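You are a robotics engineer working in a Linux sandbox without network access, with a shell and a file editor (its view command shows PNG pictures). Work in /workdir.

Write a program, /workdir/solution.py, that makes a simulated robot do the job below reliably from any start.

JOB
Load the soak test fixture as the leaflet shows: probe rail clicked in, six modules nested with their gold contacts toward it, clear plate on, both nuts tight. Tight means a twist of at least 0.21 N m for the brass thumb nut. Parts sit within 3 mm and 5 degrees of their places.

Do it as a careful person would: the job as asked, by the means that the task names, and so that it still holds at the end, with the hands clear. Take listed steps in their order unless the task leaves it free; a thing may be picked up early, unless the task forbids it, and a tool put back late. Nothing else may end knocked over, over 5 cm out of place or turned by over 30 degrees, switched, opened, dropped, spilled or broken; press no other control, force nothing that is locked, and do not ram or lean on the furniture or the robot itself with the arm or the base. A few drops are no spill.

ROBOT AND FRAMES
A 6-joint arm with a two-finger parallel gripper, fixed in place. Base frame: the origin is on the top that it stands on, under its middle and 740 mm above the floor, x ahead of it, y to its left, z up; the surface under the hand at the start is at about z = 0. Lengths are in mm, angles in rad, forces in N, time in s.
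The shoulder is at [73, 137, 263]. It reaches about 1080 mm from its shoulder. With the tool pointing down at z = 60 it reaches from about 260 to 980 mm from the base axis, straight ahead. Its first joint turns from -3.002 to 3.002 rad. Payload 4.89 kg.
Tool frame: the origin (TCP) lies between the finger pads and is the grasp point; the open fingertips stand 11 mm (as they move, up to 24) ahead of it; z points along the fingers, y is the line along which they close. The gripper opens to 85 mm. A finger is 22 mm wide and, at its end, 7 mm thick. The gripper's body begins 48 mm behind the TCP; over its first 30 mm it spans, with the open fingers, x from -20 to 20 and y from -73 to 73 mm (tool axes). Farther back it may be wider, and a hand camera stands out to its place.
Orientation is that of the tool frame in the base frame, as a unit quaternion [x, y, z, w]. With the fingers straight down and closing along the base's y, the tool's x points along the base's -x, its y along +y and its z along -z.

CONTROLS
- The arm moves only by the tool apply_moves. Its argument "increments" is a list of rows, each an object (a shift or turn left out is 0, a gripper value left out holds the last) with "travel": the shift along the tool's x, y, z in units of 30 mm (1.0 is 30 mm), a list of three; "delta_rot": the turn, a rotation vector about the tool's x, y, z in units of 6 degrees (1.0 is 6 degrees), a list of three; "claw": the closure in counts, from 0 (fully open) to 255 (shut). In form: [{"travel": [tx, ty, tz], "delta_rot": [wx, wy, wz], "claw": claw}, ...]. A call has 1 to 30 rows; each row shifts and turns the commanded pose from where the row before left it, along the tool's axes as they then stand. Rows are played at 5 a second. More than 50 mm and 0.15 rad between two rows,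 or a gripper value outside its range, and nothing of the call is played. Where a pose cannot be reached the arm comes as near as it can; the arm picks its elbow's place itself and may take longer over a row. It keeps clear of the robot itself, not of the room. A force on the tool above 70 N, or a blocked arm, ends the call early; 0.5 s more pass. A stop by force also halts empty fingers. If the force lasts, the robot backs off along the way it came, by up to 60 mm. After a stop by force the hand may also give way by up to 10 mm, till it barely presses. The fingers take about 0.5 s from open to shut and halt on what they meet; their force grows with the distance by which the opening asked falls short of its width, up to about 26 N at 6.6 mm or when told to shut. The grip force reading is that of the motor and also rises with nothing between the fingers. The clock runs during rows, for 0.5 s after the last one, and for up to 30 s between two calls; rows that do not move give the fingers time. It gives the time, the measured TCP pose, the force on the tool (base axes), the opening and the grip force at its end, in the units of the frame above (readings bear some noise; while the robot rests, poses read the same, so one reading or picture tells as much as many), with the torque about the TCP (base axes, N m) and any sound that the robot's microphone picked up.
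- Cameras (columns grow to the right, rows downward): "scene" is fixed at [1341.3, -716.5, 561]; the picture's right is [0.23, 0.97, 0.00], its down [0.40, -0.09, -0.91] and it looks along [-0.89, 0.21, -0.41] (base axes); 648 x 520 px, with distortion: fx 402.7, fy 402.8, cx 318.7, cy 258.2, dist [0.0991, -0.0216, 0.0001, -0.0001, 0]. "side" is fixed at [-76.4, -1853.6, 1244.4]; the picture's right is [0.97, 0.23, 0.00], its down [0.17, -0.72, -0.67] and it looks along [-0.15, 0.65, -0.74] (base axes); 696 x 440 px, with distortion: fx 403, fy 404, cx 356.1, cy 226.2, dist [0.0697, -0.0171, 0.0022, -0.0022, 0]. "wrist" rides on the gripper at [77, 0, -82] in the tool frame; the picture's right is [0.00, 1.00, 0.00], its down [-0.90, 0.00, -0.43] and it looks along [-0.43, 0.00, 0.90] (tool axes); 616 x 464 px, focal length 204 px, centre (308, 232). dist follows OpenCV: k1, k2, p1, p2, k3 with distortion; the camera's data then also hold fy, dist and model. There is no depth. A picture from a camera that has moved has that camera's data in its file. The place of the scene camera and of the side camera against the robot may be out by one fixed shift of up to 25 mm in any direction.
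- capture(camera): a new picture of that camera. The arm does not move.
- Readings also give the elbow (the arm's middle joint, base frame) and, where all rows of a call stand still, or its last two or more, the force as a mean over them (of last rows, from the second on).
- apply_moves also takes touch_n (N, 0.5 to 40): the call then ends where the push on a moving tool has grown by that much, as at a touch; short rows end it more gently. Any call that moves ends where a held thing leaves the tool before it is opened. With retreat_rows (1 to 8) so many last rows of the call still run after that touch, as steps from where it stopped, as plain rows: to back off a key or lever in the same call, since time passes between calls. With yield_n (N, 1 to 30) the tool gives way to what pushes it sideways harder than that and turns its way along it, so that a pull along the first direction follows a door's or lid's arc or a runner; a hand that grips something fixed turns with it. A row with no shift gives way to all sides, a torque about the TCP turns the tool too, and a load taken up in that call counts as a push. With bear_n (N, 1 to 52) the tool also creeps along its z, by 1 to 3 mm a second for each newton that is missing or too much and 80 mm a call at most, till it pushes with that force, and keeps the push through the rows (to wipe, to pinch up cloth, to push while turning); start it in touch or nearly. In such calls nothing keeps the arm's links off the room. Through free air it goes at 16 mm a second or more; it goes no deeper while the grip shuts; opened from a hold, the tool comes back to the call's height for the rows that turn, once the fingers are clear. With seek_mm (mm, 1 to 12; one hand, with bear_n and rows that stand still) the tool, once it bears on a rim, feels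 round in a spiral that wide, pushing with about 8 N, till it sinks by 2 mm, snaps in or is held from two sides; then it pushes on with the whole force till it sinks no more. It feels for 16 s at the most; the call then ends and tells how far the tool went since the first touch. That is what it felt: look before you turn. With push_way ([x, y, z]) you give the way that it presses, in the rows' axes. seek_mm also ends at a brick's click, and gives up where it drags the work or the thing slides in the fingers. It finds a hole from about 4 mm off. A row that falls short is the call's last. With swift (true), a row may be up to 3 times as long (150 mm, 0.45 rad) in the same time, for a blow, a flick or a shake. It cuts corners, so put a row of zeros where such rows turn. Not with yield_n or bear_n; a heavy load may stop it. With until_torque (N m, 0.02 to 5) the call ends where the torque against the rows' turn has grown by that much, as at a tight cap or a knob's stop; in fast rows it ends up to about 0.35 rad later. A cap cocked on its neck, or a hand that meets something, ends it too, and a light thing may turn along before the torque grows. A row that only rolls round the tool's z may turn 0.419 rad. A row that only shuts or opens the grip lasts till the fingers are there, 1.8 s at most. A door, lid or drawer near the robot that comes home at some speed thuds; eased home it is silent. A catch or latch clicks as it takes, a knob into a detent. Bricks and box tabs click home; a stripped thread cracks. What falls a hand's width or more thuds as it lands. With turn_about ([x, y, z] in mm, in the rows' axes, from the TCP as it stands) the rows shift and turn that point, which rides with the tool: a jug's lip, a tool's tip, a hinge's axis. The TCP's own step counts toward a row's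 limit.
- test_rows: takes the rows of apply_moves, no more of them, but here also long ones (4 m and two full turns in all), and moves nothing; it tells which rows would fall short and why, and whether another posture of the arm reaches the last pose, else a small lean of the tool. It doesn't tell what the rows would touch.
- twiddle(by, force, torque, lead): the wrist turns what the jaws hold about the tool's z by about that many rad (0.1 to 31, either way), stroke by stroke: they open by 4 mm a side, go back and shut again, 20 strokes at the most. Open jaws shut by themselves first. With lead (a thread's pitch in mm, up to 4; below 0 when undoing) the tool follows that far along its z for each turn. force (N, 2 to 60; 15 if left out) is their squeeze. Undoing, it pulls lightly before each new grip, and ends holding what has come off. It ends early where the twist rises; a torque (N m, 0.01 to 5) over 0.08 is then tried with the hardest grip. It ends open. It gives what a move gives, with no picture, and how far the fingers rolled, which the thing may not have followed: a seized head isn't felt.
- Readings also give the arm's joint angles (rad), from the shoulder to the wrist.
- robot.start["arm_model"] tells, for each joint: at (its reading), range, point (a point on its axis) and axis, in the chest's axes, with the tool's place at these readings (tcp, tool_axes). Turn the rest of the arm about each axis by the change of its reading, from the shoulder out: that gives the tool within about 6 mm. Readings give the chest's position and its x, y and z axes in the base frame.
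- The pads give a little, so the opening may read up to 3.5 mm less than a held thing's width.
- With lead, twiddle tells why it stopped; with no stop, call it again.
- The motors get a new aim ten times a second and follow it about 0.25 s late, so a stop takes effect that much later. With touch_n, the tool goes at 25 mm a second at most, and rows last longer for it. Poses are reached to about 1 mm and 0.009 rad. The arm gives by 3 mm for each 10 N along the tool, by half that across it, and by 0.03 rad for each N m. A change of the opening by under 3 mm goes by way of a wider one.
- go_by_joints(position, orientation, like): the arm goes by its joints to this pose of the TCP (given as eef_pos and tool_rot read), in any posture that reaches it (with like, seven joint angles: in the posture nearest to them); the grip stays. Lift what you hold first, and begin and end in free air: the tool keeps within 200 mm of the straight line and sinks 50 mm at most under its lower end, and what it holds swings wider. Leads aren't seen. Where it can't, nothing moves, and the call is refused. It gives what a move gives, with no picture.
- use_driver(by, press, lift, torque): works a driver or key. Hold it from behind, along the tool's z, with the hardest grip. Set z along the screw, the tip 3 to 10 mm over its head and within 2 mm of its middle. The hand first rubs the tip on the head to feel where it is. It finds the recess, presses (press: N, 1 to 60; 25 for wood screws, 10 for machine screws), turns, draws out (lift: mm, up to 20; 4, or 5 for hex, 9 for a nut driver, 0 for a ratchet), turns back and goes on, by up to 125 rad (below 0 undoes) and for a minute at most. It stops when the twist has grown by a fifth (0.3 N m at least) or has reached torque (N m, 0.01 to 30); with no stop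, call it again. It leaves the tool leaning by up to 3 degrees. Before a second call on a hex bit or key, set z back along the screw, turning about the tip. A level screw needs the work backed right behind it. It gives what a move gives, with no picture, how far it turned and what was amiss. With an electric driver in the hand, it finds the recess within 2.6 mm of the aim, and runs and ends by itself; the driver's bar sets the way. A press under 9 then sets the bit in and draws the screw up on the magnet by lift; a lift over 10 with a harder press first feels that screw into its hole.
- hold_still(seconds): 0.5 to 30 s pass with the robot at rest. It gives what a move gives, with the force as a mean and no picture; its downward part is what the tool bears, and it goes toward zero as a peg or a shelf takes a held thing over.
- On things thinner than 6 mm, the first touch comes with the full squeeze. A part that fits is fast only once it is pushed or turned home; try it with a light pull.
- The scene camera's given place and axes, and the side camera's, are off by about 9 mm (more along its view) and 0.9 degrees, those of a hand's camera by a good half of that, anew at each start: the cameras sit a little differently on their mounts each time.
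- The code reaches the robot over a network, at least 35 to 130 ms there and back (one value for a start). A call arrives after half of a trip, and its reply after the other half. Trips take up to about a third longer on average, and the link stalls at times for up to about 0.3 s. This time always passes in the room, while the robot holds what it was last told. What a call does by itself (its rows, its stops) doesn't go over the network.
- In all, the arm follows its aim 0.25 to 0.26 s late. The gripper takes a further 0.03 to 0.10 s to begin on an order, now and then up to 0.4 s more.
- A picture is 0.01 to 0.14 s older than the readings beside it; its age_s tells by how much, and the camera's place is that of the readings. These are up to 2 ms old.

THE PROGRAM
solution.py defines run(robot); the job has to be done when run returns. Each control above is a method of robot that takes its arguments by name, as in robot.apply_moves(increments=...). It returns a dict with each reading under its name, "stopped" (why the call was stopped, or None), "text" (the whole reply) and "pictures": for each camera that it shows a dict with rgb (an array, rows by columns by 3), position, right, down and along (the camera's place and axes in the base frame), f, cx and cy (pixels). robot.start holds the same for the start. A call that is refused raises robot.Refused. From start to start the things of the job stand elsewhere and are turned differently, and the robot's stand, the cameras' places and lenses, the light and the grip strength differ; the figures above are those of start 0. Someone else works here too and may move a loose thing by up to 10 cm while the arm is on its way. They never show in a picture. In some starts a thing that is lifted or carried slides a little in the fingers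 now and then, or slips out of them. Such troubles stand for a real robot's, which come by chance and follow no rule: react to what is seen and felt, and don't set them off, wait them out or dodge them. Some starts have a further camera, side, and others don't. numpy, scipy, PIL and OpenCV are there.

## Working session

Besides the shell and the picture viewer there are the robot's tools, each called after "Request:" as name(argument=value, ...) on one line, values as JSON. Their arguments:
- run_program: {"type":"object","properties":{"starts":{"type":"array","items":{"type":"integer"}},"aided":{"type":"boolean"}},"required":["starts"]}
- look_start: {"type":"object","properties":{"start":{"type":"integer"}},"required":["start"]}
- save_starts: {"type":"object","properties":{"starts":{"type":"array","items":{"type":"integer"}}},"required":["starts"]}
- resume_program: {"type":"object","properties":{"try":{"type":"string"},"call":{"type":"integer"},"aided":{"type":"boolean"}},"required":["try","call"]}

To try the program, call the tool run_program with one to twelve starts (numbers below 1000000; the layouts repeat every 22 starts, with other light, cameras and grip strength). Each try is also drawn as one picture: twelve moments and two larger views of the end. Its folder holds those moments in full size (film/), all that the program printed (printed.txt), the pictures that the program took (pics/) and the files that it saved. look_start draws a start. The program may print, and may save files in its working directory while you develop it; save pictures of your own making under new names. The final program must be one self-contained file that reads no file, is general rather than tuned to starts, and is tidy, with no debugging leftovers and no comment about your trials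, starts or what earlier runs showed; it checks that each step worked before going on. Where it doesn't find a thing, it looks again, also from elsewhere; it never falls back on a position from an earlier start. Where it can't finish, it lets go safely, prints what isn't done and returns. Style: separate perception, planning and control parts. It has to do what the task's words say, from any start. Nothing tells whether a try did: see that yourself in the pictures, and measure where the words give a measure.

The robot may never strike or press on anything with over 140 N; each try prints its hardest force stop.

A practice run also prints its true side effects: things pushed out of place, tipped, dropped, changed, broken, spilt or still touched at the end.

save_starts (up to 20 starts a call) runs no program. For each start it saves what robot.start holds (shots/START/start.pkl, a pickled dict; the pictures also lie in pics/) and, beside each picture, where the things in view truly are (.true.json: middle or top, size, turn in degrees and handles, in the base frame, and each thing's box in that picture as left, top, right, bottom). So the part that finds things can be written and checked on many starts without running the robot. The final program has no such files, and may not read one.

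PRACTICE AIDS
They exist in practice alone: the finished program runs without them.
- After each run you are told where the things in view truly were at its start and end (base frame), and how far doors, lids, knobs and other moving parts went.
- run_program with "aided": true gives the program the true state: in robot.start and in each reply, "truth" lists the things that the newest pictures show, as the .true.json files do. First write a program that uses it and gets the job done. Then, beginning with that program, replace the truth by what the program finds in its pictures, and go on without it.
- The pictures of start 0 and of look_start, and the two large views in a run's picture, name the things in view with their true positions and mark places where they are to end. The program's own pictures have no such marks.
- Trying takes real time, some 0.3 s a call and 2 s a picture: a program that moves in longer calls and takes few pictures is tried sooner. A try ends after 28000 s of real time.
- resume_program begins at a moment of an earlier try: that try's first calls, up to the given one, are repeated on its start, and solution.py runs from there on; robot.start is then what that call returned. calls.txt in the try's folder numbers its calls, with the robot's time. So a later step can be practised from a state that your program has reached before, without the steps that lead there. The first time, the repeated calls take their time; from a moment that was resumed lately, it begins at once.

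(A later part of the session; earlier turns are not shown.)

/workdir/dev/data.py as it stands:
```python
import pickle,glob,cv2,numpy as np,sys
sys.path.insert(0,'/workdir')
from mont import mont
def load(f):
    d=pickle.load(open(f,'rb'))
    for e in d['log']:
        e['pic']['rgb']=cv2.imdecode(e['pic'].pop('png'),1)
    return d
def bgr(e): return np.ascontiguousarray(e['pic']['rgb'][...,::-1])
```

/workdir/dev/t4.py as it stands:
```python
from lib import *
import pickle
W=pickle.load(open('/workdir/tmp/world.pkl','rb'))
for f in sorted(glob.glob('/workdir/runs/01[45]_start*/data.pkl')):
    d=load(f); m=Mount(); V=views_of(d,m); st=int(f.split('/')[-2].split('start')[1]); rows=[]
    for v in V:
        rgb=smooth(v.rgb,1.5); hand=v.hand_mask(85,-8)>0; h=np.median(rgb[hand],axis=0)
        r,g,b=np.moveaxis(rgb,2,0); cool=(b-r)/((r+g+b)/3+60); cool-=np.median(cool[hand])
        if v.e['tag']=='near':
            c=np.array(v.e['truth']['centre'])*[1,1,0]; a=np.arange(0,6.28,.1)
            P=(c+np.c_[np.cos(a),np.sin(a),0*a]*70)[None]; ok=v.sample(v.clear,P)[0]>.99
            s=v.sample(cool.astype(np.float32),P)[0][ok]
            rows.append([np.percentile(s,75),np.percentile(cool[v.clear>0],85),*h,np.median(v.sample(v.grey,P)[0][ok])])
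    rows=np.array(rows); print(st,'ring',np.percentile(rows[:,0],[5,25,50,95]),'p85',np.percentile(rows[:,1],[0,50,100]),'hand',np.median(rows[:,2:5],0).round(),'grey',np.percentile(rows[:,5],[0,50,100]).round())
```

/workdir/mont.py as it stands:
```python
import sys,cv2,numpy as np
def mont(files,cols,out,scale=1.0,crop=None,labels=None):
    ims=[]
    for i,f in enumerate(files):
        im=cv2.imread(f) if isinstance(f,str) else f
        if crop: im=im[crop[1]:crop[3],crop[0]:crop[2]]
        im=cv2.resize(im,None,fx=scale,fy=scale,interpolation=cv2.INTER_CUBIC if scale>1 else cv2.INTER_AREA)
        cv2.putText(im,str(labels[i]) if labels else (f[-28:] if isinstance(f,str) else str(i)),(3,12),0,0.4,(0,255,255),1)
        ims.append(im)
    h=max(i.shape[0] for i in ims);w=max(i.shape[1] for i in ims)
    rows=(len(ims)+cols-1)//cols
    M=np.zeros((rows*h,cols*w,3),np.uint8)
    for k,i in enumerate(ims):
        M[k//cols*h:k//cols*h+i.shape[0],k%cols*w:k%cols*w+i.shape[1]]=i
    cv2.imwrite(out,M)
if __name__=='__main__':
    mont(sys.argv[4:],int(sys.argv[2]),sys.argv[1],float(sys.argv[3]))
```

```bash
cd /workdir; cat src/d_find.py
```

```text
# =====================================================================================
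# Perception: finding the things
# =====================================================================================

class Chart:
    """The colour classes of several pictures, laid on one level rectangle."""

    def __init__(self, views, frame, half_sizes, cell, height):
        self.points = plane_grid(frame, half_sizes, cell) * [1, 1, 0] + UP * height
        self.cell, self.yaw = cell, yaw_of(frame)
        self.maps, total = dict.fromkeys(views[0].maps, 0), 0
        for view in views:
            in_camera = transform(inverse(view.camera), self.points).astype(np.float32)
            weight = (300 * float(view.camera[2, 3] - height) / np.sum(in_camera ** 2, axis=2)) ** 2
            at = view.pixels(in_camera).astype(np.float32)
            weight *= cv2.remap(view.clear, at, None, cv2.INTER_LINEAR) * (in_camera[..., 2] > 10)
            total = total + weight
            for name, image in view.maps.items():
                self.maps[name] = self.maps[name] + weight * cv2.remap(image, at, None, cv2.INTER_LINEAR)
        self.maps = {name: image / (total + 1e-9) for name, image in self.maps.items()}
        self.seen = (total > 0.01).astype(np.float32)

    def mean_under(self, image, kernel):
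        """The mean of what was seen of a map under a kernel, and whether enough of it was seen."""
        margin = len(kernel) // 2
        share, total = slide(np.pad([self.seen, image * self.seen], [(0, 0), (margin, margin), (margin, margin)]),
                             kernel / kernel.sum())
        return total / np.maximum(share, 1e-3), share > 0.55

    def kernel_axes(self, radius, yaw):
        steps = np.arange(-int(radius / self.cell), int(radius / self.cell) + 1) * self.cell
        x, y = np.meshgrid(steps, steps)
        turn = yaw - self.yaw
        return x * np.cos(turn) + y * np.sin(turn), y * np.cos(turn) - x * np.sin(turn)

    def standing_out(self, inner_map, inner, ring_map, ring):
        inside, inside_seen = self.mean_under(inner_map, inner)
        around, around_seen = self.mean_under(ring_map, ring)
        return (inside - around) * (inside_seen & around_seen)

    def peaks(self, scores, yaws, apart, count):
        """The poses with the highest scores, from one map of scores for each yaw."""
        score, best, found = np.max(scores, axis=0), np.argmax(scores, axis=0), []
        while score.max() > 0.15 and len(found) < count:
            spot = np.unravel_index(np.argmax(score), score.shape)
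            found.append(pose(self.points[spot] * [1, 1, 0], yaws[best[spot]]))
            score = score * (np.linalg.norm(self.points - self.points[spot], axis=2) > apart)
        return found

    def rectangles(self, inner_map, ring_map, length, width, count, allowed=1.0):
        """The poses of the rectangles that stand out best from a ring round them."""
        yaws, scores = np.arange(0, np.pi, min(0.15, 3.5 * self.cell / length)), []
        for yaw in yaws:
            x, y = self.kernel_axes(np.hypot(length, width) / 2 + 32, yaw)
            outside = np.maximum(np.abs(x) - length / 2, np.abs(y) - width / 2)
            scores.append(self.standing_out(inner_map, outside < 0, ring_map, (outside > 3) & (outside < 22)) * allowed)
        return self.peaks(scores, yaws, length / 2, count)

    def spots(self, image, radius, ring, count, allowed):
        """The poses of the round patches that stand out best."""
        distance = np.hypot(*self.kernel_axes(ring + 8, 0))
        score = self.standing_out(image, distance < radius, image, (distance > ring) & (distance < ring + 8))
        return self.peaks([smooth(score, 3 / self.cell) * allowed], [0.0], 2.2 * radius, count)

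    def covered(self, frame, corners, margin):
        """Where the chart lies within a margin of the upright box round these corners of a thing."""
        level = pose(frame[:3, 3], yaw_of(frame))
        local, outline = transform(inverse(level), self.points), transform(inverse(level) @ frame, corners)
        return np.all(((local > outline.min(0) - margin) & (local < outline.max(0) + margin))[..., :2], axis=2)


def nearest_views(views, points, count, share=0.9):
    """The views that show these points from nearest."""
    showing = [view for view in views if view.shows(points) > share]
    return sorted(showing, key=lambda view: np.linalg.norm(view.camera[:3, 3] - points.mean(0)))[:count]


def find_fixture(views, mount):
    """The fixture's pose, without regard to its label's side, or None. Refines the camera's mount."""
    chart = Chart(views, pose((400, 0, 0)), (800, 800), 6, DECK_Z)
    for rough in chart.rectangles(chart.maps["plain"], 1 - chart.maps["bench"], 280, 156, 3):
        fixture = calibrate(fit_pose(SHAPES["fixture"], rough, views, reaches=(8, 6, 4, 3)), views, mount, (6, 4, 3, 2))
        if edge_support(SHAPES["fixture"], fixture, views) > 0.52:
            return fixture
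        mount.frame = CAMERA_ON_TOOL
    return None


def find_bench(views, fixture):
    """The bench top's least and greatest x and y in the fixture's frame: where its outline holds the most blue."""
    chart = Chart(views, fixture, BENCH_SIZE / 2 + 300, 6, 0)
    outline = np.ones(np.round(BENCH_SIZE[::-1] / chart.cell).astype(int) + 1)
    blue = slide((chart.maps["bench"] - 0.1) * chart.seen, outline)
    middle = np.array(np.unravel_index(np.argmax(blue), blue.shape)[::-1]) * chart.cell - 300
    return middle + np.outer([-0.5, 0.5], BENCH_SIZE)


def find_leaflet(views, fixture, bench):
    """The pose of the leaflet's stand, or None. Its foot is a long white edge that faces the fixture."""
    chart = Chart(views, fixture, (650, 650), 6, 0)
    toward, to_fixture = fixture[:3, 3] - chart.points, inverse(fixture)
    yaws, scores = yaw_of(fixture) + np.arange(-np.pi, np.pi, 0.07), []
    for yaw in yaws:
        x, y = chart.kernel_axes(LEAFLET_WIDTH / 2 + 50, yaw)
        beyond, front = np.abs(x) - LEAFLET_WIDTH / 2, heading(yaw + np.pi / 2)
        face = (beyond < 0) & (y < 0) & (y > -40)
        ring = (beyond < 40) & (y < 20) & (y > -40) & ~((beyond < 4) & (y < 4))
        back = transform(to_fixture, chart.points - LEAFLET_DEPTH * front)[..., :2]
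        allowed = np.all((back > bench[0] - 50) & (back < bench[1] + 50), axis=2)
        allowed &= toward @ front > 0.6 * np.linalg.norm(toward, axis=2)
        scores.append(chart.standing_out(chart.maps["white"], face, 1 - chart.maps["bench"], ring) * allowed)
    for rough in chart.peaks(scores, yaws, 0, 1):
        return fit_pose(SHAPES["leaflet"], rough, views, reaches=(10, 8, 5, 3))
    return None


def find_tray(views, fixture, bench):
    """The pink tray's pose, or None."""
    chart = Chart(views, fixture @ pose((*bench.mean(0), 0)), np.ptp(bench, axis=0) / 2, 6, 8)
    for rough in chart.rectangles(chart.maps["tray"], chart.maps["tray"], 220, 160, 1):
        near = nearest_views(views, transform(rough, SHAPES["tray"].hull), 4, 0.4)
        return fit_pose(SHAPES["tray"], rough, near or views)
    return None


def rough_parts(kind, chart, allowed, count):
    """Rough poses of what looks like a part of this kind, best first."""
    maps = chart.maps
    if kind == "rail":
        return chart.rectangles(maps["white"], maps["white"], 198, 24, count, allowed)
    if kind == "plate":
        return chart.rectangles(maps["red"], maps["red"], 78, 16, count, allowed)
    if kind == "nut":
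        return chart.spots(maps["gold"], 12, 20, count, allowed)
    if "new" in maps:
        return chart.spots(maps["new"], 17, 32, count, allowed)
    return chart.spots(np.maximum(maps["plain"] - 3 * maps["gold"], 0), 13, 28, count, allowed)


# The share of a part's borders that must show if it may lie anyhow, and if it stands on the bench.
LEAST_EVIDENCE = {"module": (0.42, 0.46), "rail": (0.7, 0.6), "plate": (0.25, 0.35), "nut": (0.45, 0.45)}
SURE = 1.3


def score_of(fit):
    """A fit is a score and a pose."""
    return fit[0]


def handle_redness(frame, views):
    """How red the pictures are where a plate at this pose has its handle."""
    handle = transform(frame, box_corners(np.linspace(-35, 35, 12), [0], [26]))[None]
    red = sum(view.sample(view.maps["red"] * view.clear, handle).sum() for view in views)
    return red / (sum(view.sample(view.clear, handle).sum() for view in views) + 1e-3)


def match_score(kind, frame, views, standing=False):
    """How well a part at this pose fits the pictures; above 1 it is taken to be there, above SURE it surely is."""
    evidence = edge_support(SHAPES[kind], frame, views)
    if kind == "module" and standing:
        evidence = (evidence + best_shift(SHAPES[kind], frame, views, 1)[0]) / 2
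    if kind == "plate":
        evidence *= min(1.0, handle_redness(frame, views) / 0.75)
    return evidence / LEAST_EVIDENCE[kind][standing]


def best_fit(kind, frames, views, reaches=FROM_AFAR):
    """Score and pose of the best of the upright fits that begin at these poses."""
    fits = [fit_pose(SHAPES[kind], frame, views, RESTING, reaches) for frame in frames]
    return max(((match_score(kind, frame, views, standing=True), frame) for frame in fits), key=score_of)


def identify_standing(kind, rough, views):
    """Score and exact pose of a part of this kind that stands near a rough pose."""
    if kind != "module":
        return best_fit(kind, [rough], views)
    guesses = [best_shift(SHAPES[kind], rough @ pose(yaw=yaw), views[:2], 12) for yaw in np.arange(18) * np.pi / 9]
    guesses.sort(key=score_of, reverse=True)
    return best_fit(kind, [frame for _, frame in guesses[:2]], views, reaches=(3, 2, 1.5))


def right_way_round(nut, views):
    """A nut's pose with the hub on the side where the pictures show it, and with its y axis level."""
    nut = max((nut, nut @ NUT_OVERTURNED), key=lambda frame: edge_support(SHAPES["hub"], frame, views))
    return nut @ pose(yaw=np.arctan2(nut[2, 1], nut[2, 0]))


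def free_fits(kind, frames, views, reaches=(3, 2.5, 2, 1.5, 1.5)):
    """Scores and poses, best first, of fits that begin at these poses and may end tilted or raised."""
    fits = [fit_pose(SHAPES[kind], frame, views, ANYHOW, reaches) for frame in frames]
    if kind == "nut":
        fits = [right_way_round(frame, views) for frame in fits]
    return sorted(((match_score(kind, frame, views), frame) for frame in fits), key=score_of, reverse=True)


def fallen_fits(part, views):
    """The same for a part that may have fallen over or may lean on something, near its supposed place."""
    shape = SHAPES[part.kind]
    if part.kind in ("module", "nut"):
        return free_fits(part.kind, likely_attitudes(shape, part.place, views, 24), views)
    rolls = (0, -0.45, 0.45, -0.9, 0.9, 1.5) if part.kind == "rail" else (0, -0.2, 0.2, -0.45, 0.45)
    starts, floor = [], part.hull[:, 2].min()
    for roll, pitch in itertools.product(rolls, np.arange(-3, 4) * 0.11):
        leaning = rotation([0, pitch, 0]) @ rotation([roll, 0, 0])
        frame = pose(part.place, yaw_of(part.frame), leaning) @ pose(-shape.middle)
        starts.append(shifted(frame, UP * (floor - transform(frame, shape.hull)[:, 2].min())))
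    coarse = free_fits(part.kind, starts, views, (6, 4, 3))[:5]
    return free_fits(part.kind, [shifted(frame, UP * rise) for _, frame in coarse for rise in (0, -7, 7)], views)


def held_pose(kind, expected, view):
    """The pose, in the tool's frame, of a part that may have slid or swung between the pads."""
    shape, down = SHAPES[kind], -view.tool[2, :3] * [1, 0, 1]
    view.tool = np.eye(4)
    spreads = (0.7, 0, 1.5, 0, 0.03, 0)

    def fit(drop, swing):
        frame = fit_pose(shape, nudged(expected, np.r_[drop * down, 0, swing, 0], PAD_CENTRE), [view], spreads,
                         (4, 2.5, 1.5, 1.5), PAD_CENTRE)
        return edge_support(shape, frame, [view]) - 0.003 * drop - 0.3 * abs(swing), frame

    score, frame = fit(0, 0)
    if score < 0.65:
        swings = np.arange(-4, 5) * (0.05 if kind in ("rail", "plate") else 0.1)
        best_score, best = max((fit(drop, swing) for drop in (0, 3, 6, 9) for swing in swings), key=score_of)
        frame = best if best_score > score + 0.12 else frame
    return frame


def placing_error(kind, frame, goal):
    """How far a part is from a goal pose, in mm and in rad."""
    middle, error = SHAPES[kind].middle, inverse(goal) @ frame
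    turn = tilt_of(error) if kind == "nut" else np.linalg.norm(rotation_vector(error))
    return np.linalg.norm(transform(error, middle) - middle), turn


def has_moved(part, view):
    """Whether a picture shows that a part is no longer where it was measured."""
    if view.shows(part.hull) < 0.4:
        return False
    frame = fit_pose(SHAPES[part.kind], part.frame, [view], reaches=FROM_NEAR)
    shift, turn = placing_error(part.kind, frame, part.frame)
    return edge_support(SHAPES[part.kind], frame, [view]) < 0.25 or shift > 2.5 or turn > 0.07


def is_in_place(part, views):
    """Whether pictures show a part at its pose in the fixture."""
    if not views:
        return False
    frame = fit_pose(SHAPES[part.kind], part.frame, views, (20, 20, 4, 0.05, 0.05, 0.3), FROM_NEAR)
    shift, turn = placing_error(part.kind, frame, part.frame)
    return edge_support(SHAPES[part.kind], frame, views) > 0.4 and shift < 3.5 and turn < 0.08


class Part:
    def __init__(self, kind, frame):
        self.kind, self.frame, self.tried_grasps = kind, frame, []

    @property
    def place(self):
        return transform(self.frame, SHAPES[self.kind].middle)

    @property
    def hull(self):
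        return transform(self.frame, SHAPES[self.kind].hull)

    @property
    def stands(self):
        """Whether it is upright on the bench or in the tray."""
        return tilt_of(self.frame) < 1e-3 and self.frame[2, 3] < TRAY_FLOOR + 1

    def overlaps(self, other):
        points = transform(inverse(other.frame) @ self.frame, body_points(self.kind))
        return any(np.all((points > low + 3.5) & (points < high - 3.5), axis=1).any()
                   for low, high in np.swapaxes(BOXES[other.kind], 1, 2))

    def seen_best_in(self, views):
        share = 0.99 if self.kind in ("module", "nut") else 0.45
        return nearest_views(views, self.hull, 3 if self.stands else 4, share)


class Scene:
    """What is known of the workplace. The fixture's frame has the leaflet and the wall at -y."""

    def __init__(self, fixture, views):
        self.leaflet = find_leaflet(views, fixture, find_bench(views, fixture))
        turned = self.leaflet is not None and transform(inverse(fixture), self.leaflet[:3, 3])[1] > 0
        self.fixture = fixture @ pose(yaw=np.pi * turned)
        self.bench = find_bench(views, self.fixture)
        self.tray, self.loose, self.fitted, self.fallen = None, [], [], set()

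    def screens(self):
        """The corners of the tall things that may hide a part from the camera."""
        return ROBOT_STAND + ([] if self.leaflet is None else [transform(self.leaflet, LEAFLET_UPPER_PART)])

    def on_bench(self, points, margin):
        local = transform(inverse(self.fixture), points)[..., :2]
        return bool(np.all((local > self.bench[0] + margin) & (local < self.bench[1] - margin)))

    def on_fixture(self, place):
        return bool(np.all(np.abs(transform(inverse(self.fixture), place)[:2]) < (140, 78)))

    def on_floor(self, place, yaw):
        """The pose of a part that stands at a place, on the bench or in the tray."""
        in_tray = self.tray is not None and np.all(np.abs(transform(inverse(self.tray), place)[:2]) < (106, 76))
        return pose((*place[:2], TRAY_FLOOR * in_tray), yaw)

    def of_kind(self, kind):
        return [part for part in self.loose if part.kind == kind]

    def wanted(self, kind):
        return len(PLACES[kind]) - sum(part.kind == kind for part in self.fitted)

    def next_place(self, kind):
        """The poses that the next part of this kind may have in the fixture."""
        return [self.fixture @ place for place in PLACES[kind][-self.wanted(kind)]]

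    def missing(self, kind):
        return max(self.wanted(kind) - len(self.of_kind(kind)), 0)

    @contextlib.contextmanager
    def without(self, part, *instead):
        loose, self.loose = self.loose, [other for other in self.loose if other is not part] + list(instead)
        try:
            yield
        finally:
            self.loose = loose

    def has_room(self, part):
        return part.hull[:, 2].min() > -5 and not any(map(part.overlaps, self.fitted))

    def identify(self, part, views, may_have_fallen):
        """Score and pose of a part like this one near its place."""
        kind, standing = part.kind, (0.0, part.frame)
        if not self.on_fixture(part.place):
            standing = identify_standing(kind, self.on_floor(part.place, yaw_of(part.frame)), views)
        if standing[0] > SURE or not (may_have_fallen and kind in self.fallen):
            return standing
        score, frame = next((fit for fit in fallen_fits(part, views) if self.has_room(Part(kind, fit[1]))), standing)
        differs = tilt_of(frame) > (0.3 if kind == "nut" else 0.1) or frame[2, 3] > standing[1][2, 3] + 4
        if standing[0] > 1 and not (differs and score > match_score(kind, standing[1], views) + 0.2):
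            return standing
        return score, frame

    def recheck(self, part, views):
        """Refits a loose part to the views that show it, and forgets it if it is no longer there."""
        near = part.seen_best_in(views)
        if not near:
            return
        if part.stands:
            rough = self.on_floor(part.place, yaw_of(part.frame))
            score, frame = best_fit(part.kind, [rough], near, (4, 2.5, 1.5, 1.5))
        else:
            score, frame = free_fits(part.kind, [part.frame], near)[0]
        if score < SURE:
            score, frame = max((score, frame), self.identify(part, near, True), key=score_of)
        if score > 1:
            part.frame = frame
        else:
            self.loose.remove(part)

    def guesses(self, kind, views, chart):
        """Parts at rough poses where a chart seems to show this kind on the bench, then where fallen ones may lie."""
        allowed = chart.covered(self.fixture, box_corners(*self.bench.T, [0]), -12)
        allowed &= ~chart.covered(self.fixture, SHAPES["fixture"].hull, 5)
        if self.leaflet is not None:
            allowed &= ~chart.covered(self.leaflet, SHAPES["leaflet"].hull, 0)
        for part in self.loose:
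            allowed &= ~chart.covered(part.frame, SHAPES[part.kind].hull, 5)
        yield from (Part(kind, rough) for rough in rough_parts(kind, chart, allowed, self.missing(kind) + 2))
        if kind in self.fallen and (kind != "module" or "new" in chart.maps):
            for floor in (18, 58, 32, 46):
                chart = Chart(views, self.fixture, (280, 220), 3, floor + 1.5 * SHAPES[kind].middle[2])
                allowed = chart.covered(self.fixture, SHAPES["fixture"].hull, 12)
                yield from (Part(kind, shifted(rough, UP * floor)) for rough in rough_parts(kind, chart, allowed, 2))

    def search(self, views, centre=None, reach=None):
        """Adds the parts not yet known that these views show, on the whole bench or round a place."""
        if centre is None:
            chart = Chart(views, self.fixture @ pose((*self.bench.mean(0), 0)), np.ptp(self.bench, axis=0) / 2, 4, 20)
        else:
            chart = Chart(views, pose(centre), (reach, reach), 3, 20)
        for kind in ("plate", "rail", "nut", "module"):
            single, fits = len(PLACES[kind]) == 1, []
            if not self.wanted(kind) or (single and not self.missing(kind)):
                continue
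            for guess in self.guesses(kind, views, chart):
                lost = self.missing(kind) > sum(score > SURE for score, _ in fits)
                if (lost or guess.stands) and guess.seen_best_in(views):
                    fits.append(self.identify(guess, guess.seen_best_in(views), lost))
            for score, frame in sorted(fits, key=score_of, reverse=True):
                part = Part(kind, frame)
                expected = self.missing(kind) or (part.stands and not single)
                if score > 1 and expected and not any(map(part.overlaps, self.loose)):
                    self.loose.append(part)

    def update(self, views, centre, reach):
        """Brings what is known of the parts round a place up to date."""
        for part in [part for part in self.loose if flat_distance(part.place, centre) < reach]:
            self.recheck(part, views)
        self.search(views, centre, reach + 60)
```

```bash
cd /workdir; grep -n "NUT_RUN" src/*.py; ls; ls runs 2>/dev/null | tail -30; cat tmp/t2.py; cat dev/lg.sh dev/jl.sh
```

```text
src/b_shapes.py:160:PLATE_Z, PLATE_TOP, NUT_RUN = 44.0, 58.0, 7.0
src/b_shapes.py:172:    "nut": [[pose((x, 0, PLATE_TOP + NUT_RUN), yaw) for yaw in ALL_ROUND] for x in (-POST_X, POST_X)],
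src/q_job.py:234:        part.frame = shifted(goal, -UP * NUT_RUN)
src/q_job.py:236:        to_go, travel_per_rad = NUT_RUN + NUT_PITCH, NUT_PITCH / (2 * np.pi)
dev
log.txt
mont.py
pics
runs
shots
solution.py
src
start0
tmp
035_start111
035_start112
035_start117
035_start121
035_start43
036_start132
036_start135
036_start136
036_start137
036_start138
036_start139
036_start140
036_start141
036_start142
036_start144
036_start145
036_start151
037_start137
038_start108
038_start135
038_start138
038_start141
039_start108
039_start141
040_start108
040_start141
041_start142
042_start108
042_start117
042_start135
import pickle,glob,sys,numpy as np
for f in sorted(sum([glob.glob(f'/workdir/runs/{b}_start*/data.pkl') for b in sys.argv[1:]],[])):
    d=pickle.load(open(f,'rb')); L=d['log']; out=[]
    for i,e in enumerate(L):
        if 'measure_load' in e['tag'] and e.get('kind')=='nut' and i+1<len(L) and 'confirm' in L[i+1]['tag']:
            p=e['tool'][:3,3]
            def nut(e):
                T=[t for t in e['truth'] if 'nut' in t['name'] and np.hypot(*(np.array(t['centre'][:2])-p[:2]))<15]
                return T[0] if T else None
            a=nut(e); b=next((nut(x) for x in L[i+1:] if nut(x)),None)
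            if a and b: out.append(round((a['yaw']-b['yaw']+180)%360-180))
    g=[l for l in open(f.replace('data.pkl','log.txt')) if '  grip ' in l][-1].split()[3]
    print(f.split('/')[-2],g,out)
# usage: lg.sh folder from to
sed -n "$2,$3p" /workdir/runs/$1/log.txt | tr -s ' ' | sed 's/\[ /[/g; s/ \]/]/g; s/the held thing left the tool; the commanded pose/LEFT/; s/Trying again: //' | cut -c1-${4:-150}
# compact juggle log: jl.sh folder
grep "DROP\|>>\|CHOOSE\|fallen\|READY\|BAD\|thud" runs/$1/log.txt | grep -v "practice drop" | tr -s ' ' | sed 's/\[ /[/g; s/ \]/]/g; s/Trying again: //; s/CHOOSE //; s/RELOCATE/->/; s/TRUTH d/T/; s/ open [0-9.]*//; s/\([0-9]\)\.[0-9]*/\1/g; s/dyaw [-0-9]* //' | awk '{k=$0; sub(/^[^ ]* /,"",k); if(k!=p) print; p=k}' | cut -c1-${2:-130}
```

```bash
cd /workdir; cat src/b_shapes.py
```

```text
# =====================================================================================
# The things of the job, as solids with their foot at z = 0
# =====================================================================================

TONES = {"steel": 0.42, "fin": 0.5, "label": 0.95, "print": 0.62, "black": 0.1, "screw": 0.7, "gold": 0.55,
         "white": 0.9, "hole": 0.15, "red": 0.3, "glass": 0.5, "rim": 0.8, "foam": 0.4, "deck": 0.2, "clutter": 0.4,
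         "tray": 0.5, "background": 0.45}


class Shape:
    """Flat faces, grouped into patches that each show one colour in a picture."""

    def __init__(self):
        self.faces, self.normals, self.patch_of, self.patches = [], [], [], [("background", 0)]

    def face(self, corners, normal, patch):
        if patch not in self.patches:
            self.patches.append(patch)
        self.faces.append(np.array(corners, float))
        self.normals.append(np.array(normal, float))
        self.patch_of.append(self.patches.index(patch))

    def prism(self, material, profile, axis, low, high, shaded=True):
        """A counter-clockwise convex profile, drawn out along one axis."""
        def lift(points, height):
            return np.roll(np.c_[np.reshape(points, (-1, 2)), np.full(len(points), height)], axis + 1, axis=1)

        def add(corners, normal):
            self.face(corners, normal, (material, tuple(np.round(normal, 1)) if shaded else 0))

        profile = np.array(profile, float)
        add(lift(profile, high), np.eye(3)[axis])
        if high > low:
            add(lift(profile, low), -np.eye(3)[axis])
            for a, b in zip(profile, np.roll(profile, -1, axis=0)):
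                outward = lift([[b[1] - a[1], a[0] - b[0]]], 0)[0] / np.linalg.norm(b - a)
                add(np.r_[lift([a, b], low), lift([b, a], high)], outward)

    def box(self, material, x, y, z, shaded=True):
        (x0, x1), (y0, y1) = sorted(x), sorted(y)
        self.prism(material, [(x0, y0), (x1, y0), (x1, y1), (x0, y1)], 2, *z, shaded)

    def cylinder(self, material, centre, radius, axis, low, high, sides=12):
        angles = np.arange(sides) * 2 * np.pi / sides
        radius *= np.sqrt(2 * np.pi / sides / np.sin(2 * np.pi / sides))
        self.prism(material, np.c_[np.cos(angles), np.sin(angles)] * radius + centre, axis, low, high, False)

    def finish(self, spacing):
        """Closes the shape, and marks points at this spacing along the edges of its faces."""
        self.corners = np.concatenate(self.faces)
        self.starts = np.cumsum([0] + [len(face) for face in self.faces])
        self.normals, self.patch_of = np.array(self.normals), np.array(self.patch_of)
        self.hull = self.corners[ConvexHull(self.corners).vertices]
        self.middle = (self.corners.min(0) + self.corners.max(0)) / 2
        self.materials = np.array([material for material, _ in self.patches])
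        self.tones = np.array([TONES[material] for material in self.materials], np.float32)
        marks = []
        for number, face in enumerate(self.faces):
            for a, b in zip(face, np.roll(face, -1, axis=0)):
                count = max(1, round(np.linalg.norm(b - a) / spacing))
                marks += [np.r_[a + (b - a) * (k + 0.5) / count, (b - a) / np.linalg.norm(b - a), face.mean(0), number]
                          for k in range(count)]
        marks = np.array(marks)
        self.marks, self.tangents, self.inward = marks[:, :3], marks[:, 3:6], marks[:, 6:9]
        self.face_of = marks[:, 9].astype(int)
        return self


def module_shape():
    """The gold contacts are at -y, the top label and the black connector at +y."""
    shape = Shape()
    shape.prism("steel", [(-19.8, 0), (15, 0), (15, 23.6), (-14, 23.6), (-19.8, 14)], 0, -12.3, 12.3)
    shape.box("steel", (-12.3, 12.3), (15, 19.8), (0, 14))
    shape.box("black", (-8.3, 8.3), (15, 19.6), (14, 21.8), False)
    shape.box("label", (-5.6, 5.6), (6.4, 14.9), (23.8, 23.8), False)
    shape.box("print", (-4, 4), (8.1, 13.2), (23.9, 23.9), False)
    shape.box("print", (-5.8, 5.8), (19.8, 20), (3.6, 12.4), False)
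    shape.cylinder("gold", (10.6, 0), 3.3, 1, -20.2, -19.8, 8)
    for side in (-1, 1):
        shape.box("fin", (6 * side, 10 * side), (-12.3, 11.4), (23.6, 28))
        shape.box("print", (12.3 * side, 12.5 * side), (-3.6, 17), (7.5, 19.2), False)
        shape.cylinder("screw", (-11.6, 16), 3.8, 0, *sorted((12.3 * side, 15.3 * side)), 8)
    return shape.finish(1.5)


def rail_shape():
    shape = Shape()
    shape.box("white", (-99, 99), (-12, 12), (0, 26))
    for side in (-1, 1):
        shape.cylinder("hole", (88 * side, 0), 3.3, 2, -0.1, 26.1)
    for x in NEST_COLUMNS:
        shape.cylinder("clutter", (12, x), 6, 1, -20, 20, 6)
    return shape.finish(3)


def plate_shape():
    shape = Shape()
    shape.box("glass", (-130, 130), (-56, 56), (6, 6), False)
    shape.box("red", (-39, 39), (-8, 8), (14, 38))
    for side in (-1, 1):
        shape.box("rim", (-130.4, 130.4), (54.8 * side, 56.4 * side), (6, 14), False)
        shape.box("rim", (128.8 * side, 130.4 * side), (-56.4, 56.4), (6, 14), False)
        shape.cylinder("hole", (POST_X * side, 0), 4.7, 2, 6.1, 14)
        for x in NEST_COLUMNS:
            shape.cylinder("foam", (x, NEST_Y * side), 11, 2, 6.1, 6.1, 16)
    return shape.finish(4)


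def nut_shape():
    """A knurled disc on a short hub."""
    shape = Shape()
    shape.cylinder("gold", (0, 0), 8, 2, 0, 3, 16)
    shape.cylinder("screw", (0, 0), 14, 2, 3.1, 13.9, 20)
    for z in (3, 13.9):
        shape.cylinder("gold", (0, 0), 14, 2, z, z + 0.1, 20)
    shape.cylinder("hole", (0, 0), 4.5, 2, -0.1, 14.1)
    return shape.finish(1.5)


def hub_shape():
    shape = Shape()
    shape.cylinder("gold", (0, 0), 8, 2, 0, 3, 16)
    return shape.finish(1.5)


def fixture_shape():
    """The name label is on the +y side."""
    shape = Shape()
    shape.box("deck", (-140, 140), (-78, 78), (0, DECK_Z))
    shape.box("clutter", (-52, 52), (78, 78.2), (1, 13), False)
    for k in range(6):
        shape.box("gold", (8 * k - 22, 8 * k - 18), (-4, 4), (14.3, 14.3), False)
    for side in (-1, 1):
        shape.box("clutter", (-80, 80), (17 * side, 70 * side), (DECK_Z, 25), False)
        shape.cylinder("clutter", (88 * side, 0), 4, 2, DECK_Z, 28, 6)
        shape.cylinder("clutter", (POST_X * side, 0), 9, 2, DECK_Z, STUD_TOP, 6)
        for y in (-66, 66):
            shape.cylinder("screw", (128 * side, y), 5, 2, DECK_Z, 17.8)
    return shape.finish(4)


def tray_shape():
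    shape = Shape()
    shape.box("tray", (-110, 110), (-80, 80), (0, 9), False)
    return shape.finish(6)


def leaflet_shape():
    """The printed face rises from its foot at y = 0 toward -y."""
    shape = Shape()
    shape.prism("white", [(-LEAFLET_DEPTH, 0), (0, 0), (-LEAFLET_DEPTH, LEAFLET_HEIGHT)], 0,
                -LEAFLET_WIDTH / 2, LEAFLET_WIDTH / 2)
    return shape.finish(8)


NEST_COLUMNS, NEST_Y, NEST_FLOOR = (-60.0, 0.0, 60.0), 42.5, 16.0
DECK_Z, POST_X, POST_SHOULDER, STUD_TOP = 14.0, 116.0, 50.0, 68.0
LEAFLET_WIDTH, LEAFLET_DEPTH, LEAFLET_HEIGHT = 420.0, 193.0, 265.0
PLATE_Z, PLATE_TOP, NUT_RUN = 44.0, 58.0, 7.0
TRAY_FLOOR, BENCH_SIZE = 4.0, np.array([1200.0, 800.0])
FULLY_OPEN, FINGER_HALF_WIDTH, PAD_CENTRE = 85.0, 11.0, np.array([0.0, 0.0, 17.0])
SHAPES = {"module": module_shape(), "rail": rail_shape(), "plate": plate_shape(), "nut": nut_shape(),
          "hub": hub_shape(), "fixture": fixture_shape(), "tray": tray_shape(), "leaflet": leaflet_shape()}

# The places in the fixture's frame, in the leaflet's order, each as the poses that a part may have there.
# A nut's place is where it meets the top of its stud.
PLACES = {
    "rail": [[pose(UP * DECK_Z, yaw) for yaw in (0, np.pi)]],
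    "module": [[pose((x, side * NEST_Y, NEST_FLOOR), np.pi * (side < 0))] for side in (-1, 1) for x in NEST_COLUMNS],
    "plate": [[pose(UP * PLATE_Z, yaw) for yaw in (0, np.pi)]],
    "nut": [[pose((x, 0, PLATE_TOP + NUT_RUN), yaw) for yaw in ALL_ROUND] for x in (-POST_X, POST_X)],
}

# The same things as a few boxes each, for keeping clear of them. The fingers take a part by its first box.
BOXES = {
    "module": [((-12, 12), (-20, 20), (0, 28)), ((-16, 16), (-16, -7.5), (12, 20))],
    "rail": [((-99, 99), (-12, 12), (0, 26))] + [((x - 5, x + 5), (-20.5, 20.5), (7, 18)) for x in NEST_COLUMNS],
    "plate": [((-39, 39), (-8, 8), (14, 38)), ((-130, 130), (-56, 56), (0, 14))],
    "nut": [((-13, 13), (-13, 13), (0, 14))],
    "tray": [((-110, 110), (-80, 80), (0, TRAY_FLOOR))]
            + [((-112, 112), (74 * side, 82 * side), (0, 10)) for side in (-1, 1)]
            + [((104 * side, 112 * side), (-82, 82), (0, 10)) for side in (-1, 1)],
    "fixture": [((-140, 140), (-78, 78), (0, DECK_Z + 1)), ((-92, 92), (-4, 4), (DECK_Z, 27))]
               + [((-80, 80), (20 * side, 70 * side), (DECK_Z, 24.5)) for side in (-1, 1)]
               + [((107 * side, 125 * side), (-9, 9), (DECK_Z, POST_SHOULDER)) for side in (-1, 1)]
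               + [((112 * side, 120 * side), (-4, 4), (POST_SHOULDER, STUD_TOP)) for side in (-1, 1)],
    "robot": [((-117, 152), (-214, 137), (60, 102)), ((-20, 140), (-80, 80), (100, 330)),
              ((-125, -65), (-198, -138), (100, 1000))],
}
ROBOT_STAND = [box_corners(*box) for box in BOXES["robot"]]
LEAFLET_UPPER_PART = SHAPES["leaflet"].hull * [1, 0.82, 0.82] + [0, -0.18 * LEAFLET_DEPTH, 0.18 * LEAFLET_HEIGHT]
GRIP_SIZES = {"module": (24, 39.5, 28), "rail": (198, 24, 26), "plate": (78, 16, 24), "nut": (28, 28, 12.5)}


def body_points(kind):
    """Points all through the boxes of a part."""
    return np.concatenate([box_corners(*(np.linspace(low, high, int((high - low) / 12) + 2) for low, high in box))
                           for box in BOXES[kind]])


def lying(kind, underside):
    """A part's pose, with its middle over the origin, where this direction of its own points down."""
    frame = pose(axes=turn_down(underside))
    middle, hull = transform(frame, SHAPES[kind].middle), transform(frame, SHAPES[kind].hull)
    return shifted(frame, -np.r_[middle[:2], hull[:, 2].min()])


def rests(kind, *ranks):
    return [(rank, lying(kind, underside)) for rank, undersides in enumerate(ranks) for underside in undersides]


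# The ways in which a part can be left on the bench, ranked from the handiest: upright; askew, so that it
# rocks upright; on an end or a side; upside down.
RESTS = {"module": rests("module", [-UP], [(0, 0.6, -1), (0, -0.6, -1), (0.4, 0, -1), (-0.4, 0, -1)],
                         [(0, 1, 0), (1, 0.15, 0), (-1, 0.15, 0)], [UP]),
         "rail": rests("rail", [-UP], [], [(1, 0, 0), (-1, 0, 0)], [UP]),
         "plate": rests("plate", [-UP]),
         "nut": rests("nut", [-UP], [0.5 * heading(yaw) - UP for yaw in ALL_ROUND], map(heading, ALL_ROUND), [UP])}
RAIL_OVERTURNED, NUT_OVERTURNED = lying("rail", UP), shifted(lying("nut", UP), 3 * UP)
```

```bash
cd /workdir; for r in 038_start108 038_start138 039_start108 040_start108 040_start141 041_start142 042_start108 042_start135; do echo "== $r"; grep -h "EXP\|tw " runs/$r/log.txt | cut -c1-200 | grep -v " tw 1.5" | head -14; done; grep -h "!" runs/042_start108/log.txt | tail -12 | cut -c1-200; ls runs/042_start108; grep -n "until_torque" runs/042_start108/calls.txt | head -3 | cut -c1-400
```

```text
== 038_start108
[285|33]    tw 15 0.3 (False, 14.992) z 88.6 [-0.1 -0.   0.1]
[337|33]    tw 15 0.3 (False, 14.992) z 87.2 [-0.  -0.1  0. ]
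[393|33]    tw 11.5 0.3 (True, 10.175) z 85.8 [ 0.1 -0.3 -0.1]
[417|33]    tw 3 0.25 (False, 3.002) z 85.9 [-0.2 -0.   0.2]
[428|33]    tw 3 0.25 (True, 0.035) z 86.0 [-0.2 -0.2  0.1]
[730|33] EXP 8 F1.5 T0.04 F1.5 T0.04
[730|33] EXP 15 T0.04 T0.75 F1.5 F1.5
[730|33] EXP 25 T1.03 F1.5 T0.04 T0.04
[730|33] EXP 60 F1.5 T0.02 F1.5 T1.03
[730|33] EXPTEXT t: 729.7 | eef_pos: [416.4, 27.4, 85.9] | tool_rot: [0.788, 0.616, 0.0, -0.003] | ft_force: [-0.1, 0.2, 0.4] | mean force: [0.26, 0.05, 0.09] | ft_torque: [0.0, 0.0, 0.01] | opening: 
[830|41]    tw 15 0.3 (False, 14.992) z 88.0 [-0.2 -0.1  0.1]
[887|41]    tw 15 0.3 (False, 14.992) z 86.4 [-0.  -0.1  0. ]
[944|41]    tw 11.5 0.3 (False, 11.484) z 83.5 [-0.1  0.2  0.1]
[970|41]    tw 3 0.25 (False, 3.002) z 84.6 [-0.  -0.1  0.1]
== 038_start138
[251|28]    tw 15 0.3 (False, 14.992) z 88.3 [ 0.2 -0.1  0.4]
[308|28]    tw 15 0.3 (False, 14.992) z 88.6 [ 0.3  0.1 -0.2]
[357|28]    tw 11.5 0.3 (False, 11.484) z 86.9 [ 0.1 -0.  -0. ]
[370|28]    tw 3 0.25 (True, 0.506) z 86.5 [ 0.  -0.   0.2]
[585|28] EXP 8 F1.5 T0.45 T0.04 T0.54
[585|28] EXP 15 T0.04 F1.5 T0.38 T0.04
[585|28] EXP 25 F1.5 T0.02 F0.0the force on the tool passed its limit at 70 N (the readings F1.5
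[585|28] EXP 60 T0.04 T0.02 T0.0 T0.02
[585|28] EXPTEXT t: 585.3 | eef_pos: [364.3, -274.9, 86.3] | tool_rot: [0.991, 0.137, 0.002, 0.0] | ft_force: [-0.7, 0.3, 0.2] | mean force: [0.14, 0.01, 0.02] | ft_torque: [0.02, -0.02, -0.03] | open
[694|36]    tw 15 0.3 (False, 14.992) z 91.0 [-0.1 -0.   0.1]
[750|36]    tw 15 0.3 (False, 14.992) z 88.6 [-0.2 -0.1 -0.1]
[797|36]    tw 11.5 0.3 (False, 11.484) z 86.1 [0.  0.  0.1]
[818|36]    tw 3 0.25 (True, 0.367) z 85.7 [-0.1  0.2 -0. ]
[1070|36] EXP 8 F1.5 F1.5 T0.04 T0.04
== 039_start108
[255|28]    tw 15 0.3 (False, 14.992) z 87.9 [ 0.1 -0.   0.1]
[307|28]    tw 15 0.3 (False, 14.992) z 86.5 [ 0.3  0.1 -0.1]
[371|28]    tw 11.5 0.3 (True, 10.926) z 84.7 [-0.2  0.1  0. ]
[380|28]    tw 3 0.25 (False, 3.002) z 85.3 [ 0.   0.1 -0.2]
[397|28]    tw 3 0.25 (True, 0.035) z 85.3 [0.1 0.  0. ]
[397|28] EXP yaw 26.0
[404|28] EXP base [-0.04, -0.05, 0.04, 0.06, 0.1, 0.1, 0.05, 0.02] grip 19.7 26.9
[450|28] EXP -1.6:0.13/0.07/0.02 -3.2:0.21/0.15/0.03 -5.1:0.29/0.17/0.04 -6.7:0.16/0.15/0.14 -8.4:0.08/0.10/0.06 -10.2:0.14/0.06/0.06 -12.0:0.08/0.06/0.07 -13.6:0.16/0.12/0.05 -15.5:0.11/0.04/-0.05 -1
[450|28] EXP F [ 0.2 -0.2 -4. ] [0.04, 0.03, -0.02]
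[452|28] EXP yaw 25.0
[458|28] EXP until stopped in row 8: the torque grew by the amount asked; the commanded pose is now -11.5 [-0.08, -0.01, 0.0] [0.09, 0.07, 0.15, 0.17]
[467|28] EXP until stopped in row 8: the torque grew by the amount asked; the commanded pose is now -11.5 [-0.13, 0.03, 0.08] [0.07, 0.1, -0.02, -0.04]
[476|28] EXP until stopped in row 8: the torque grew by the amount asked; the commanded pose is now -11.3 [-0.01, -0.04, -0.07] [0.05, 0.1, 0.08, 0.11]
[478|28] EXP yaw 24.0
== 040_start108
[198|28] EXP {'name': 'brass thumb nut', 'centre': [416.0, 28.0, 72.0], 'size': [28.0, 28.0, 14.0], 'yaw': 59.0, 'tilt': 0, 'foot_top_z': [65.0, 79.0]}
[255|28]    tw 15 0.3 (False, 14.992) z 88.0 [0.  0.  0.1]
[256|28] EXP yaw -80.0 [416.0, 28.0, 69.0]
[305|28]    tw 15 0.3 (False, 14.992) z 86.8 [-0.2  0.1 -0.5]
[305|28] EXP yaw 141.0 [416.0, 28.0, 66.0]
[331|28]    tw 4 0.3 (False, 3.997) z 85.7 [ 0.4 -0.2 -0.2]
[331|28] EXP yaw -88.0 [416.0, 28.0, 66.0]
[341|28] EXP 0.06 0.25 free rolled 29.8 tq 0.03 yaw -119.0 65.0
[349|28] EXP 0.06 0.25 free rolled 30.1 tq 0.0 yaw -150.0 65.0
[358|28] EXP 0.06 0.25 free rolled 30.2 tq 0.0 yaw 179.0 65.0
[367|28] EXP 0.06 0.25 free rolled 29.8 tq 0.02 yaw 149.0 65.0
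[376|28] EXP 0.06 0.25 free rolled 30.1 tq 0.04 yaw 118.0 65.0
[386|28] EXP 0.06 0.25 free rolled 29.8 tq 0.03 yaw 89.0 65.0
[394|28] EXP 0.06 0.25 stop rolled 29.7 tq -0.06 yaw 59.0 65.0
== 040_start141
[183|28] EXP {'name': 'brass thumb nut', 'centre': [364.0, -275.0, 72.0], 'size': [28.0, 28.0, 14.0], 'yaw': 60.0, 'tilt': 0, 'foot_top_z': [65.0, 79.0]}
[232|28]    tw 15 0.3 (False, 14.992) z 88.7 [ 0.   0.  -0.2]
[233|28] EXP yaw -79.0 [364.0, -275.0, 69.0]
[292|28]    tw 15 0.3 (False, 14.992) z 87.8 [ 0.2 -0.1  0.2]
[292|28] EXP yaw 142.0 [364.0, -275.0, 66.0]
[309|28]    tw 4 0.3 (False, 3.997) z 86.7 [-0.2  0.1 -0.1]
[309|28] EXP yaw -87.0 [364.0, -275.0, 66.0]
[323|28] EXP 0.06 0.25 free rolled 29.7 tq 0.04 yaw -116.0 65.0
[332|28] EXP 0.06 0.25 free rolled 30.1 tq -0.01 yaw -146.0 65.0
[341|28] EXP 0.06 0.25 free rolled 29.6 tq 0.04 yaw -175.0 65.0
[350|28] EXP 0.06 0.25 free rolled 29.9 tq -0.01 yaw 155.0 65.0
[359|28] EXP 0.06 0.25 free rolled 30.1 tq -0.04 yaw 126.0 65.0
[368|28] EXP 0.06 0.25 free rolled 30.0 tq 0.02 yaw 96.0 65.0
[377|28] EXP 0.06 0.25 free rolled 29.7 tq 0.0 yaw 67.0 65.0
== 041_start142
[244|28]    tw 15 0.3 (False, 14.992) z 89.3 [-0.  -0.2 -0.4]
[303|28]    tw 15 0.3 (False, 14.992) z 85.3 [ 0.1 -0.2 -0.1]
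[331|28]    tw 7 0.3 (False, 6.999) z 87.1 [ 0.1  0.3 -0.1]
[331|28] EXP past -26
[356|28] EXP step -3 [0.02] -84.8 28.1
[357|28] EXP step -1 [0.01] -86.6 28.1
[358|28] EXP step 0 [0.08] -87.7 28.1
[359|28] EXP step 2 [0.07] -89.4 28.1
[360|28] EXP step 4 [0.05] -91.0 28.1
[363|28] EXP 0.06 stopped in row 5:  rolled 0.2 o 27.8 tq -0.03 past 4
[366|28] EXP 0.09 stopped in row 5:  rolled 0.3 o 27.9 tq -0.04 past 5
[371|28] EXP 0.12 stopped in row 10: rolled 2.4 o 28.0 tq -0.07 past 7
[376|28] EXP 0.15 stopped in row 11: rolled 2.4 o 28.0 tq -0.08 past 9
[381|28] EXP 0.18 stopped in row 10: rolled 2.4 o 28.1 tq -0.02 past 11
== 042_start108
[283|33]    tw 15 0.3 (False, 14.992) z 88.3 [ 0.2 -0.1  0. ]
[333|33]    tw 15 0.3 (False, 14.992) z 86.2 [ 0.1 -0.2 -0.2]
[370|33]    tw 7.3 0.3 (False, 7.295) z 84.1 [ 0.2 -0.1  0.1]
[370|33] EXP past -33
[515|33] EXP tw 20 20 21 22 22 22 22 23 23 23 took 143.09999999999997
[551|33] EXP then 24 24 25 25
[652|41]    tw 15 0.3 (False, 14.992) z 88.4 [-0.2 -0.2 -0.6]
[712|41]    tw 15 0.3 (False, 14.992) z 87.3 [-0.  -0.1  0.2]
[739|41]    tw 7.3 0.3 (False, 7.295) z 85.6 [ 0.  -0.1 -0.1]
[739|41] EXP past -30
[819|41] EXP medium 20 21 21 22 22 22 23 23 23 24 took 75.39999999999998
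[881|41] EXP then 24 24 25 25
== 042_start135
[248|28]    tw 15 0.3 (False, 14.992) z 88.8 [0.  0.1 0.1]
[305|28]    tw 15 0.3 (False, 14.992) z 86.2 [ 0.2 -0.1 -0.1]
[334|28]    tw 7.3 0.3 (False, 7.295) z 86.5 [-0.1 -0.   0.1]
[334|28] EXP past -23
[411|28] EXP medium 18 18 19 19 20 20 20 21 21 21 took 71.69999999999999
[473|28] EXP then 22 22 22 23
[584|36]    tw 15 0.3 (False, 14.992) z 88.2 [ 0.1  0.  -0.1]
[643|36]    tw 15 0.3 (False, 14.992) z 87.1 [ 0.2 -0.1 -0.1]
[672|36]    tw 7.3 0.3 (False, 7.295) z 85.8 [ 0.1 -0.   0.1]
[672|36] EXP past -25
[840|36] EXP tw 19 19 20 20 21 21 21 22 22 22 took 163.0
[879|36] EXP then 23 23 23 24
[454|33]    ! the force on the tool passed its limit at 70 N (   [417.2, 27.7, 85.0] 27.4  0.0
[460|33]    ! the force on the tool passed its limit at 70 N (   [416.9, 27.5, 85.0] 27.4  0.0
[516|33]    !   OOR [415.4, 27.9, 85.5] 27.7  
calls.txt
data.pkl
film
film.png
log.txt
pics
printed.txt
solution.py
```

```bash
cd /workdir; cat tmp/t4.py; cat dev/lib.py; cat dev/tp.py
```

```text
import sys; sys.path.insert(0,'/workdir/dev')
from lib import *
ims=[]
for f,pl,ids in (('042_start117',(-55,-241,0),list(range(20))+[50]),('036_start132',(1147,-321,0),range(16))):
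    d=run_data(f); S=scene_of(d); V=[view_of(d,i) for i in ids]
    for v in V: v.hide(S.screens())
    p=Part('nut',pose(pl)); near=p.seen_best_in(V[:20]); print(f,len(near),[V.index(v) for v in near],[round(v.shows(p.hull),2) for v in V])
    sc,fr=best_fit('nut',[p.frame],near); print(sc,pinfo(fr),[np.linalg.norm(v.camera[:3,3]-pl).round() for v in near],transform(inverse(S.fixture),pl))
    ims+=[overlay(v,SHAPES['nut'],fr,3,45) for v in near+V[20:]]
mont(ims,4,'tmp/a.png')
import sys,time,glob; sys.path.insert(0,'/workdir/dev'); sys.path.insert(0,'/workdir')
import numpy as np
np.set_printoptions(suppress=True,linewidth=200,precision=2)
for _f in sorted(glob.glob('/workdir/src/*.py')): exec(compile(open(_f).read(),_f,'exec'))
from data import load,bgr
from mont import mont
def views_of(d,mount):
    out=[]
    for e in d['log']:
        v=View(e['pic'],e['tool'][:3,3],e['opening'],mount); v.e=e; v.hide([box_corners(*b) for b in BOXES['robot']]); out.append(v)
    return out
def overlay(v,shape,frame,zoom=3,margin=12,rel=None):
    rel=inverse(v.camera)@frame if rel is None else rel
    w=v.window(shape,rel,margin)
    if w is None: return np.zeros((50,50,3),np.uint8)
    P,_=v.render(shape,rel,w,zoom)
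    im=cv2.resize(crop(v.rgb,w),None,fx=zoom,fy=zoom,interpolation=cv2.INTER_CUBIC).clip(0,255).astype(np.uint8)[...,::-1].copy()
    e=np.zeros(P.shape,bool); e[1:]|=P[1:]!=P[:-1]; e[:,1:]|=P[:,1:]!=P[:,:-1]
    im[e]=(im[e]*.4+np.array([0,255,0])*.6); return im
def mountinfo(m):
    e=inverse(CAMERA_ON_TOOL)@m.frame; return np.r_[e[:3,3],np.degrees(rotation_vector(e))]
def pinfo(T): return np.r_[T[:3,3],np.degrees(yaw_of(T)),np.degrees(tilt_of(T))]

def chart_image(c): return (np.dstack([c.maps['bench']*.6+c.maps['white'],c.maps['white']+c.maps['gold']+.4*(c.maps['plain']-c.maps['white']),c.maps['tray']*.5+c.maps['gold']+c.maps['red']+c.maps['white']]).clip(0,1)*255*c.seen[...,None]).astype(np.uint8)[::-1].copy()
def truth_pose(t): return pose((*t['centre'][:2],t['foot_top_z'][0]),np.radians(t['yaw']))
def kind_of(t): return [k for k in ('module','rail','plate','nut','tray','leaflet') if k in t['name']][0]
def run_data(folder):
    d=load(f'/workdir/runs/{folder}/data.pkl'); m=Mount(); m.frame=d['mount']; d['m']=m; return d
def view_of(d,i):
    e=d['log'][i]; v=View(e['pic'],e['tool'][:3,3],e['opening'],d['m']); v.e=e; v.hide(ROBOT_STAND); return v
def scene_of(d):
    S=Scene.__new__(Scene); S.__dict__.update(d['scene']); S.loose=[];S.fitted=[];S.fallen=set(); return S
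def truth_parts(d,upto=16):
    out=[]
    for e in d['log'][:upto]:
        for u in e['truth']:
            k=kind_of(u)
            if k in PLACES and not any(flat_distance(p.place,u['centre'])<5 for p in out): out.append(Part(k,truth_pose(u)))
    return out
from lib import *
import pickle
# offline planner test from truth
def chain(P,S,kind):
    out=[]
    for k in range(5):
        t0=time.time(); parts=sorted(S.of_kind(kind),key=lambda p:(p.stands,flat_distance(p.place,S.fixture[:3,3])))
        if not parts: return ['none']
        part=next((p for p in parts[:-1] if not p.stands or any(P.fittings(p))),parts[-1])
        T=next(P.transfers(part),None)
        if T is None: S.loose.remove(part); return out+[f'FAIL {kind}{part.place.round()}']
        g=T.grasp; part=T.part; dt=time.time()-t0
        out.append(f"{part.kind[0]}{np.degrees(lean_of(part.frame@g.taking)):.0f}"+('' if T.final else f"w{g.width:.0f}>{np.degrees(tilt_of(T.goal)):.0f}")+(f'({dt:.0f}s)' if dt>5 else ''))
        part.frame=T.goal if T.final else left_at(part.kind,T.goal).frame
        if T.final: S.loose.remove(part); S.fitted.append(part); return out
    return out+['LOOP']
if __name__=='__main__':
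  for f in sorted(glob.glob('/workdir/runs/01[45]_start*/data.pkl'))[int(sys.argv[1])::2]:
    st=int(f.split('/')[-2].split('start')[1]); d,S=pickle.load(open(f'/workdir/tmp/scene{st}.pkl','rb'))
    P=Planner(Kinematics(d['start']),S)
    S.fallen=set(); S.loose=[Part(kind_of(u),truth_pose(u)) for u in d['truth'] if kind_of(u) in PLACES]
    S.tray=([truth_pose(u) for u in d['truth'] if kind_of(u)=='tray']+[None])[0]
    print(st,st%22,*[w for kind,pl in PLACES.items() for _ in pl for w in chain(P,S,kind)],flush=True)
```

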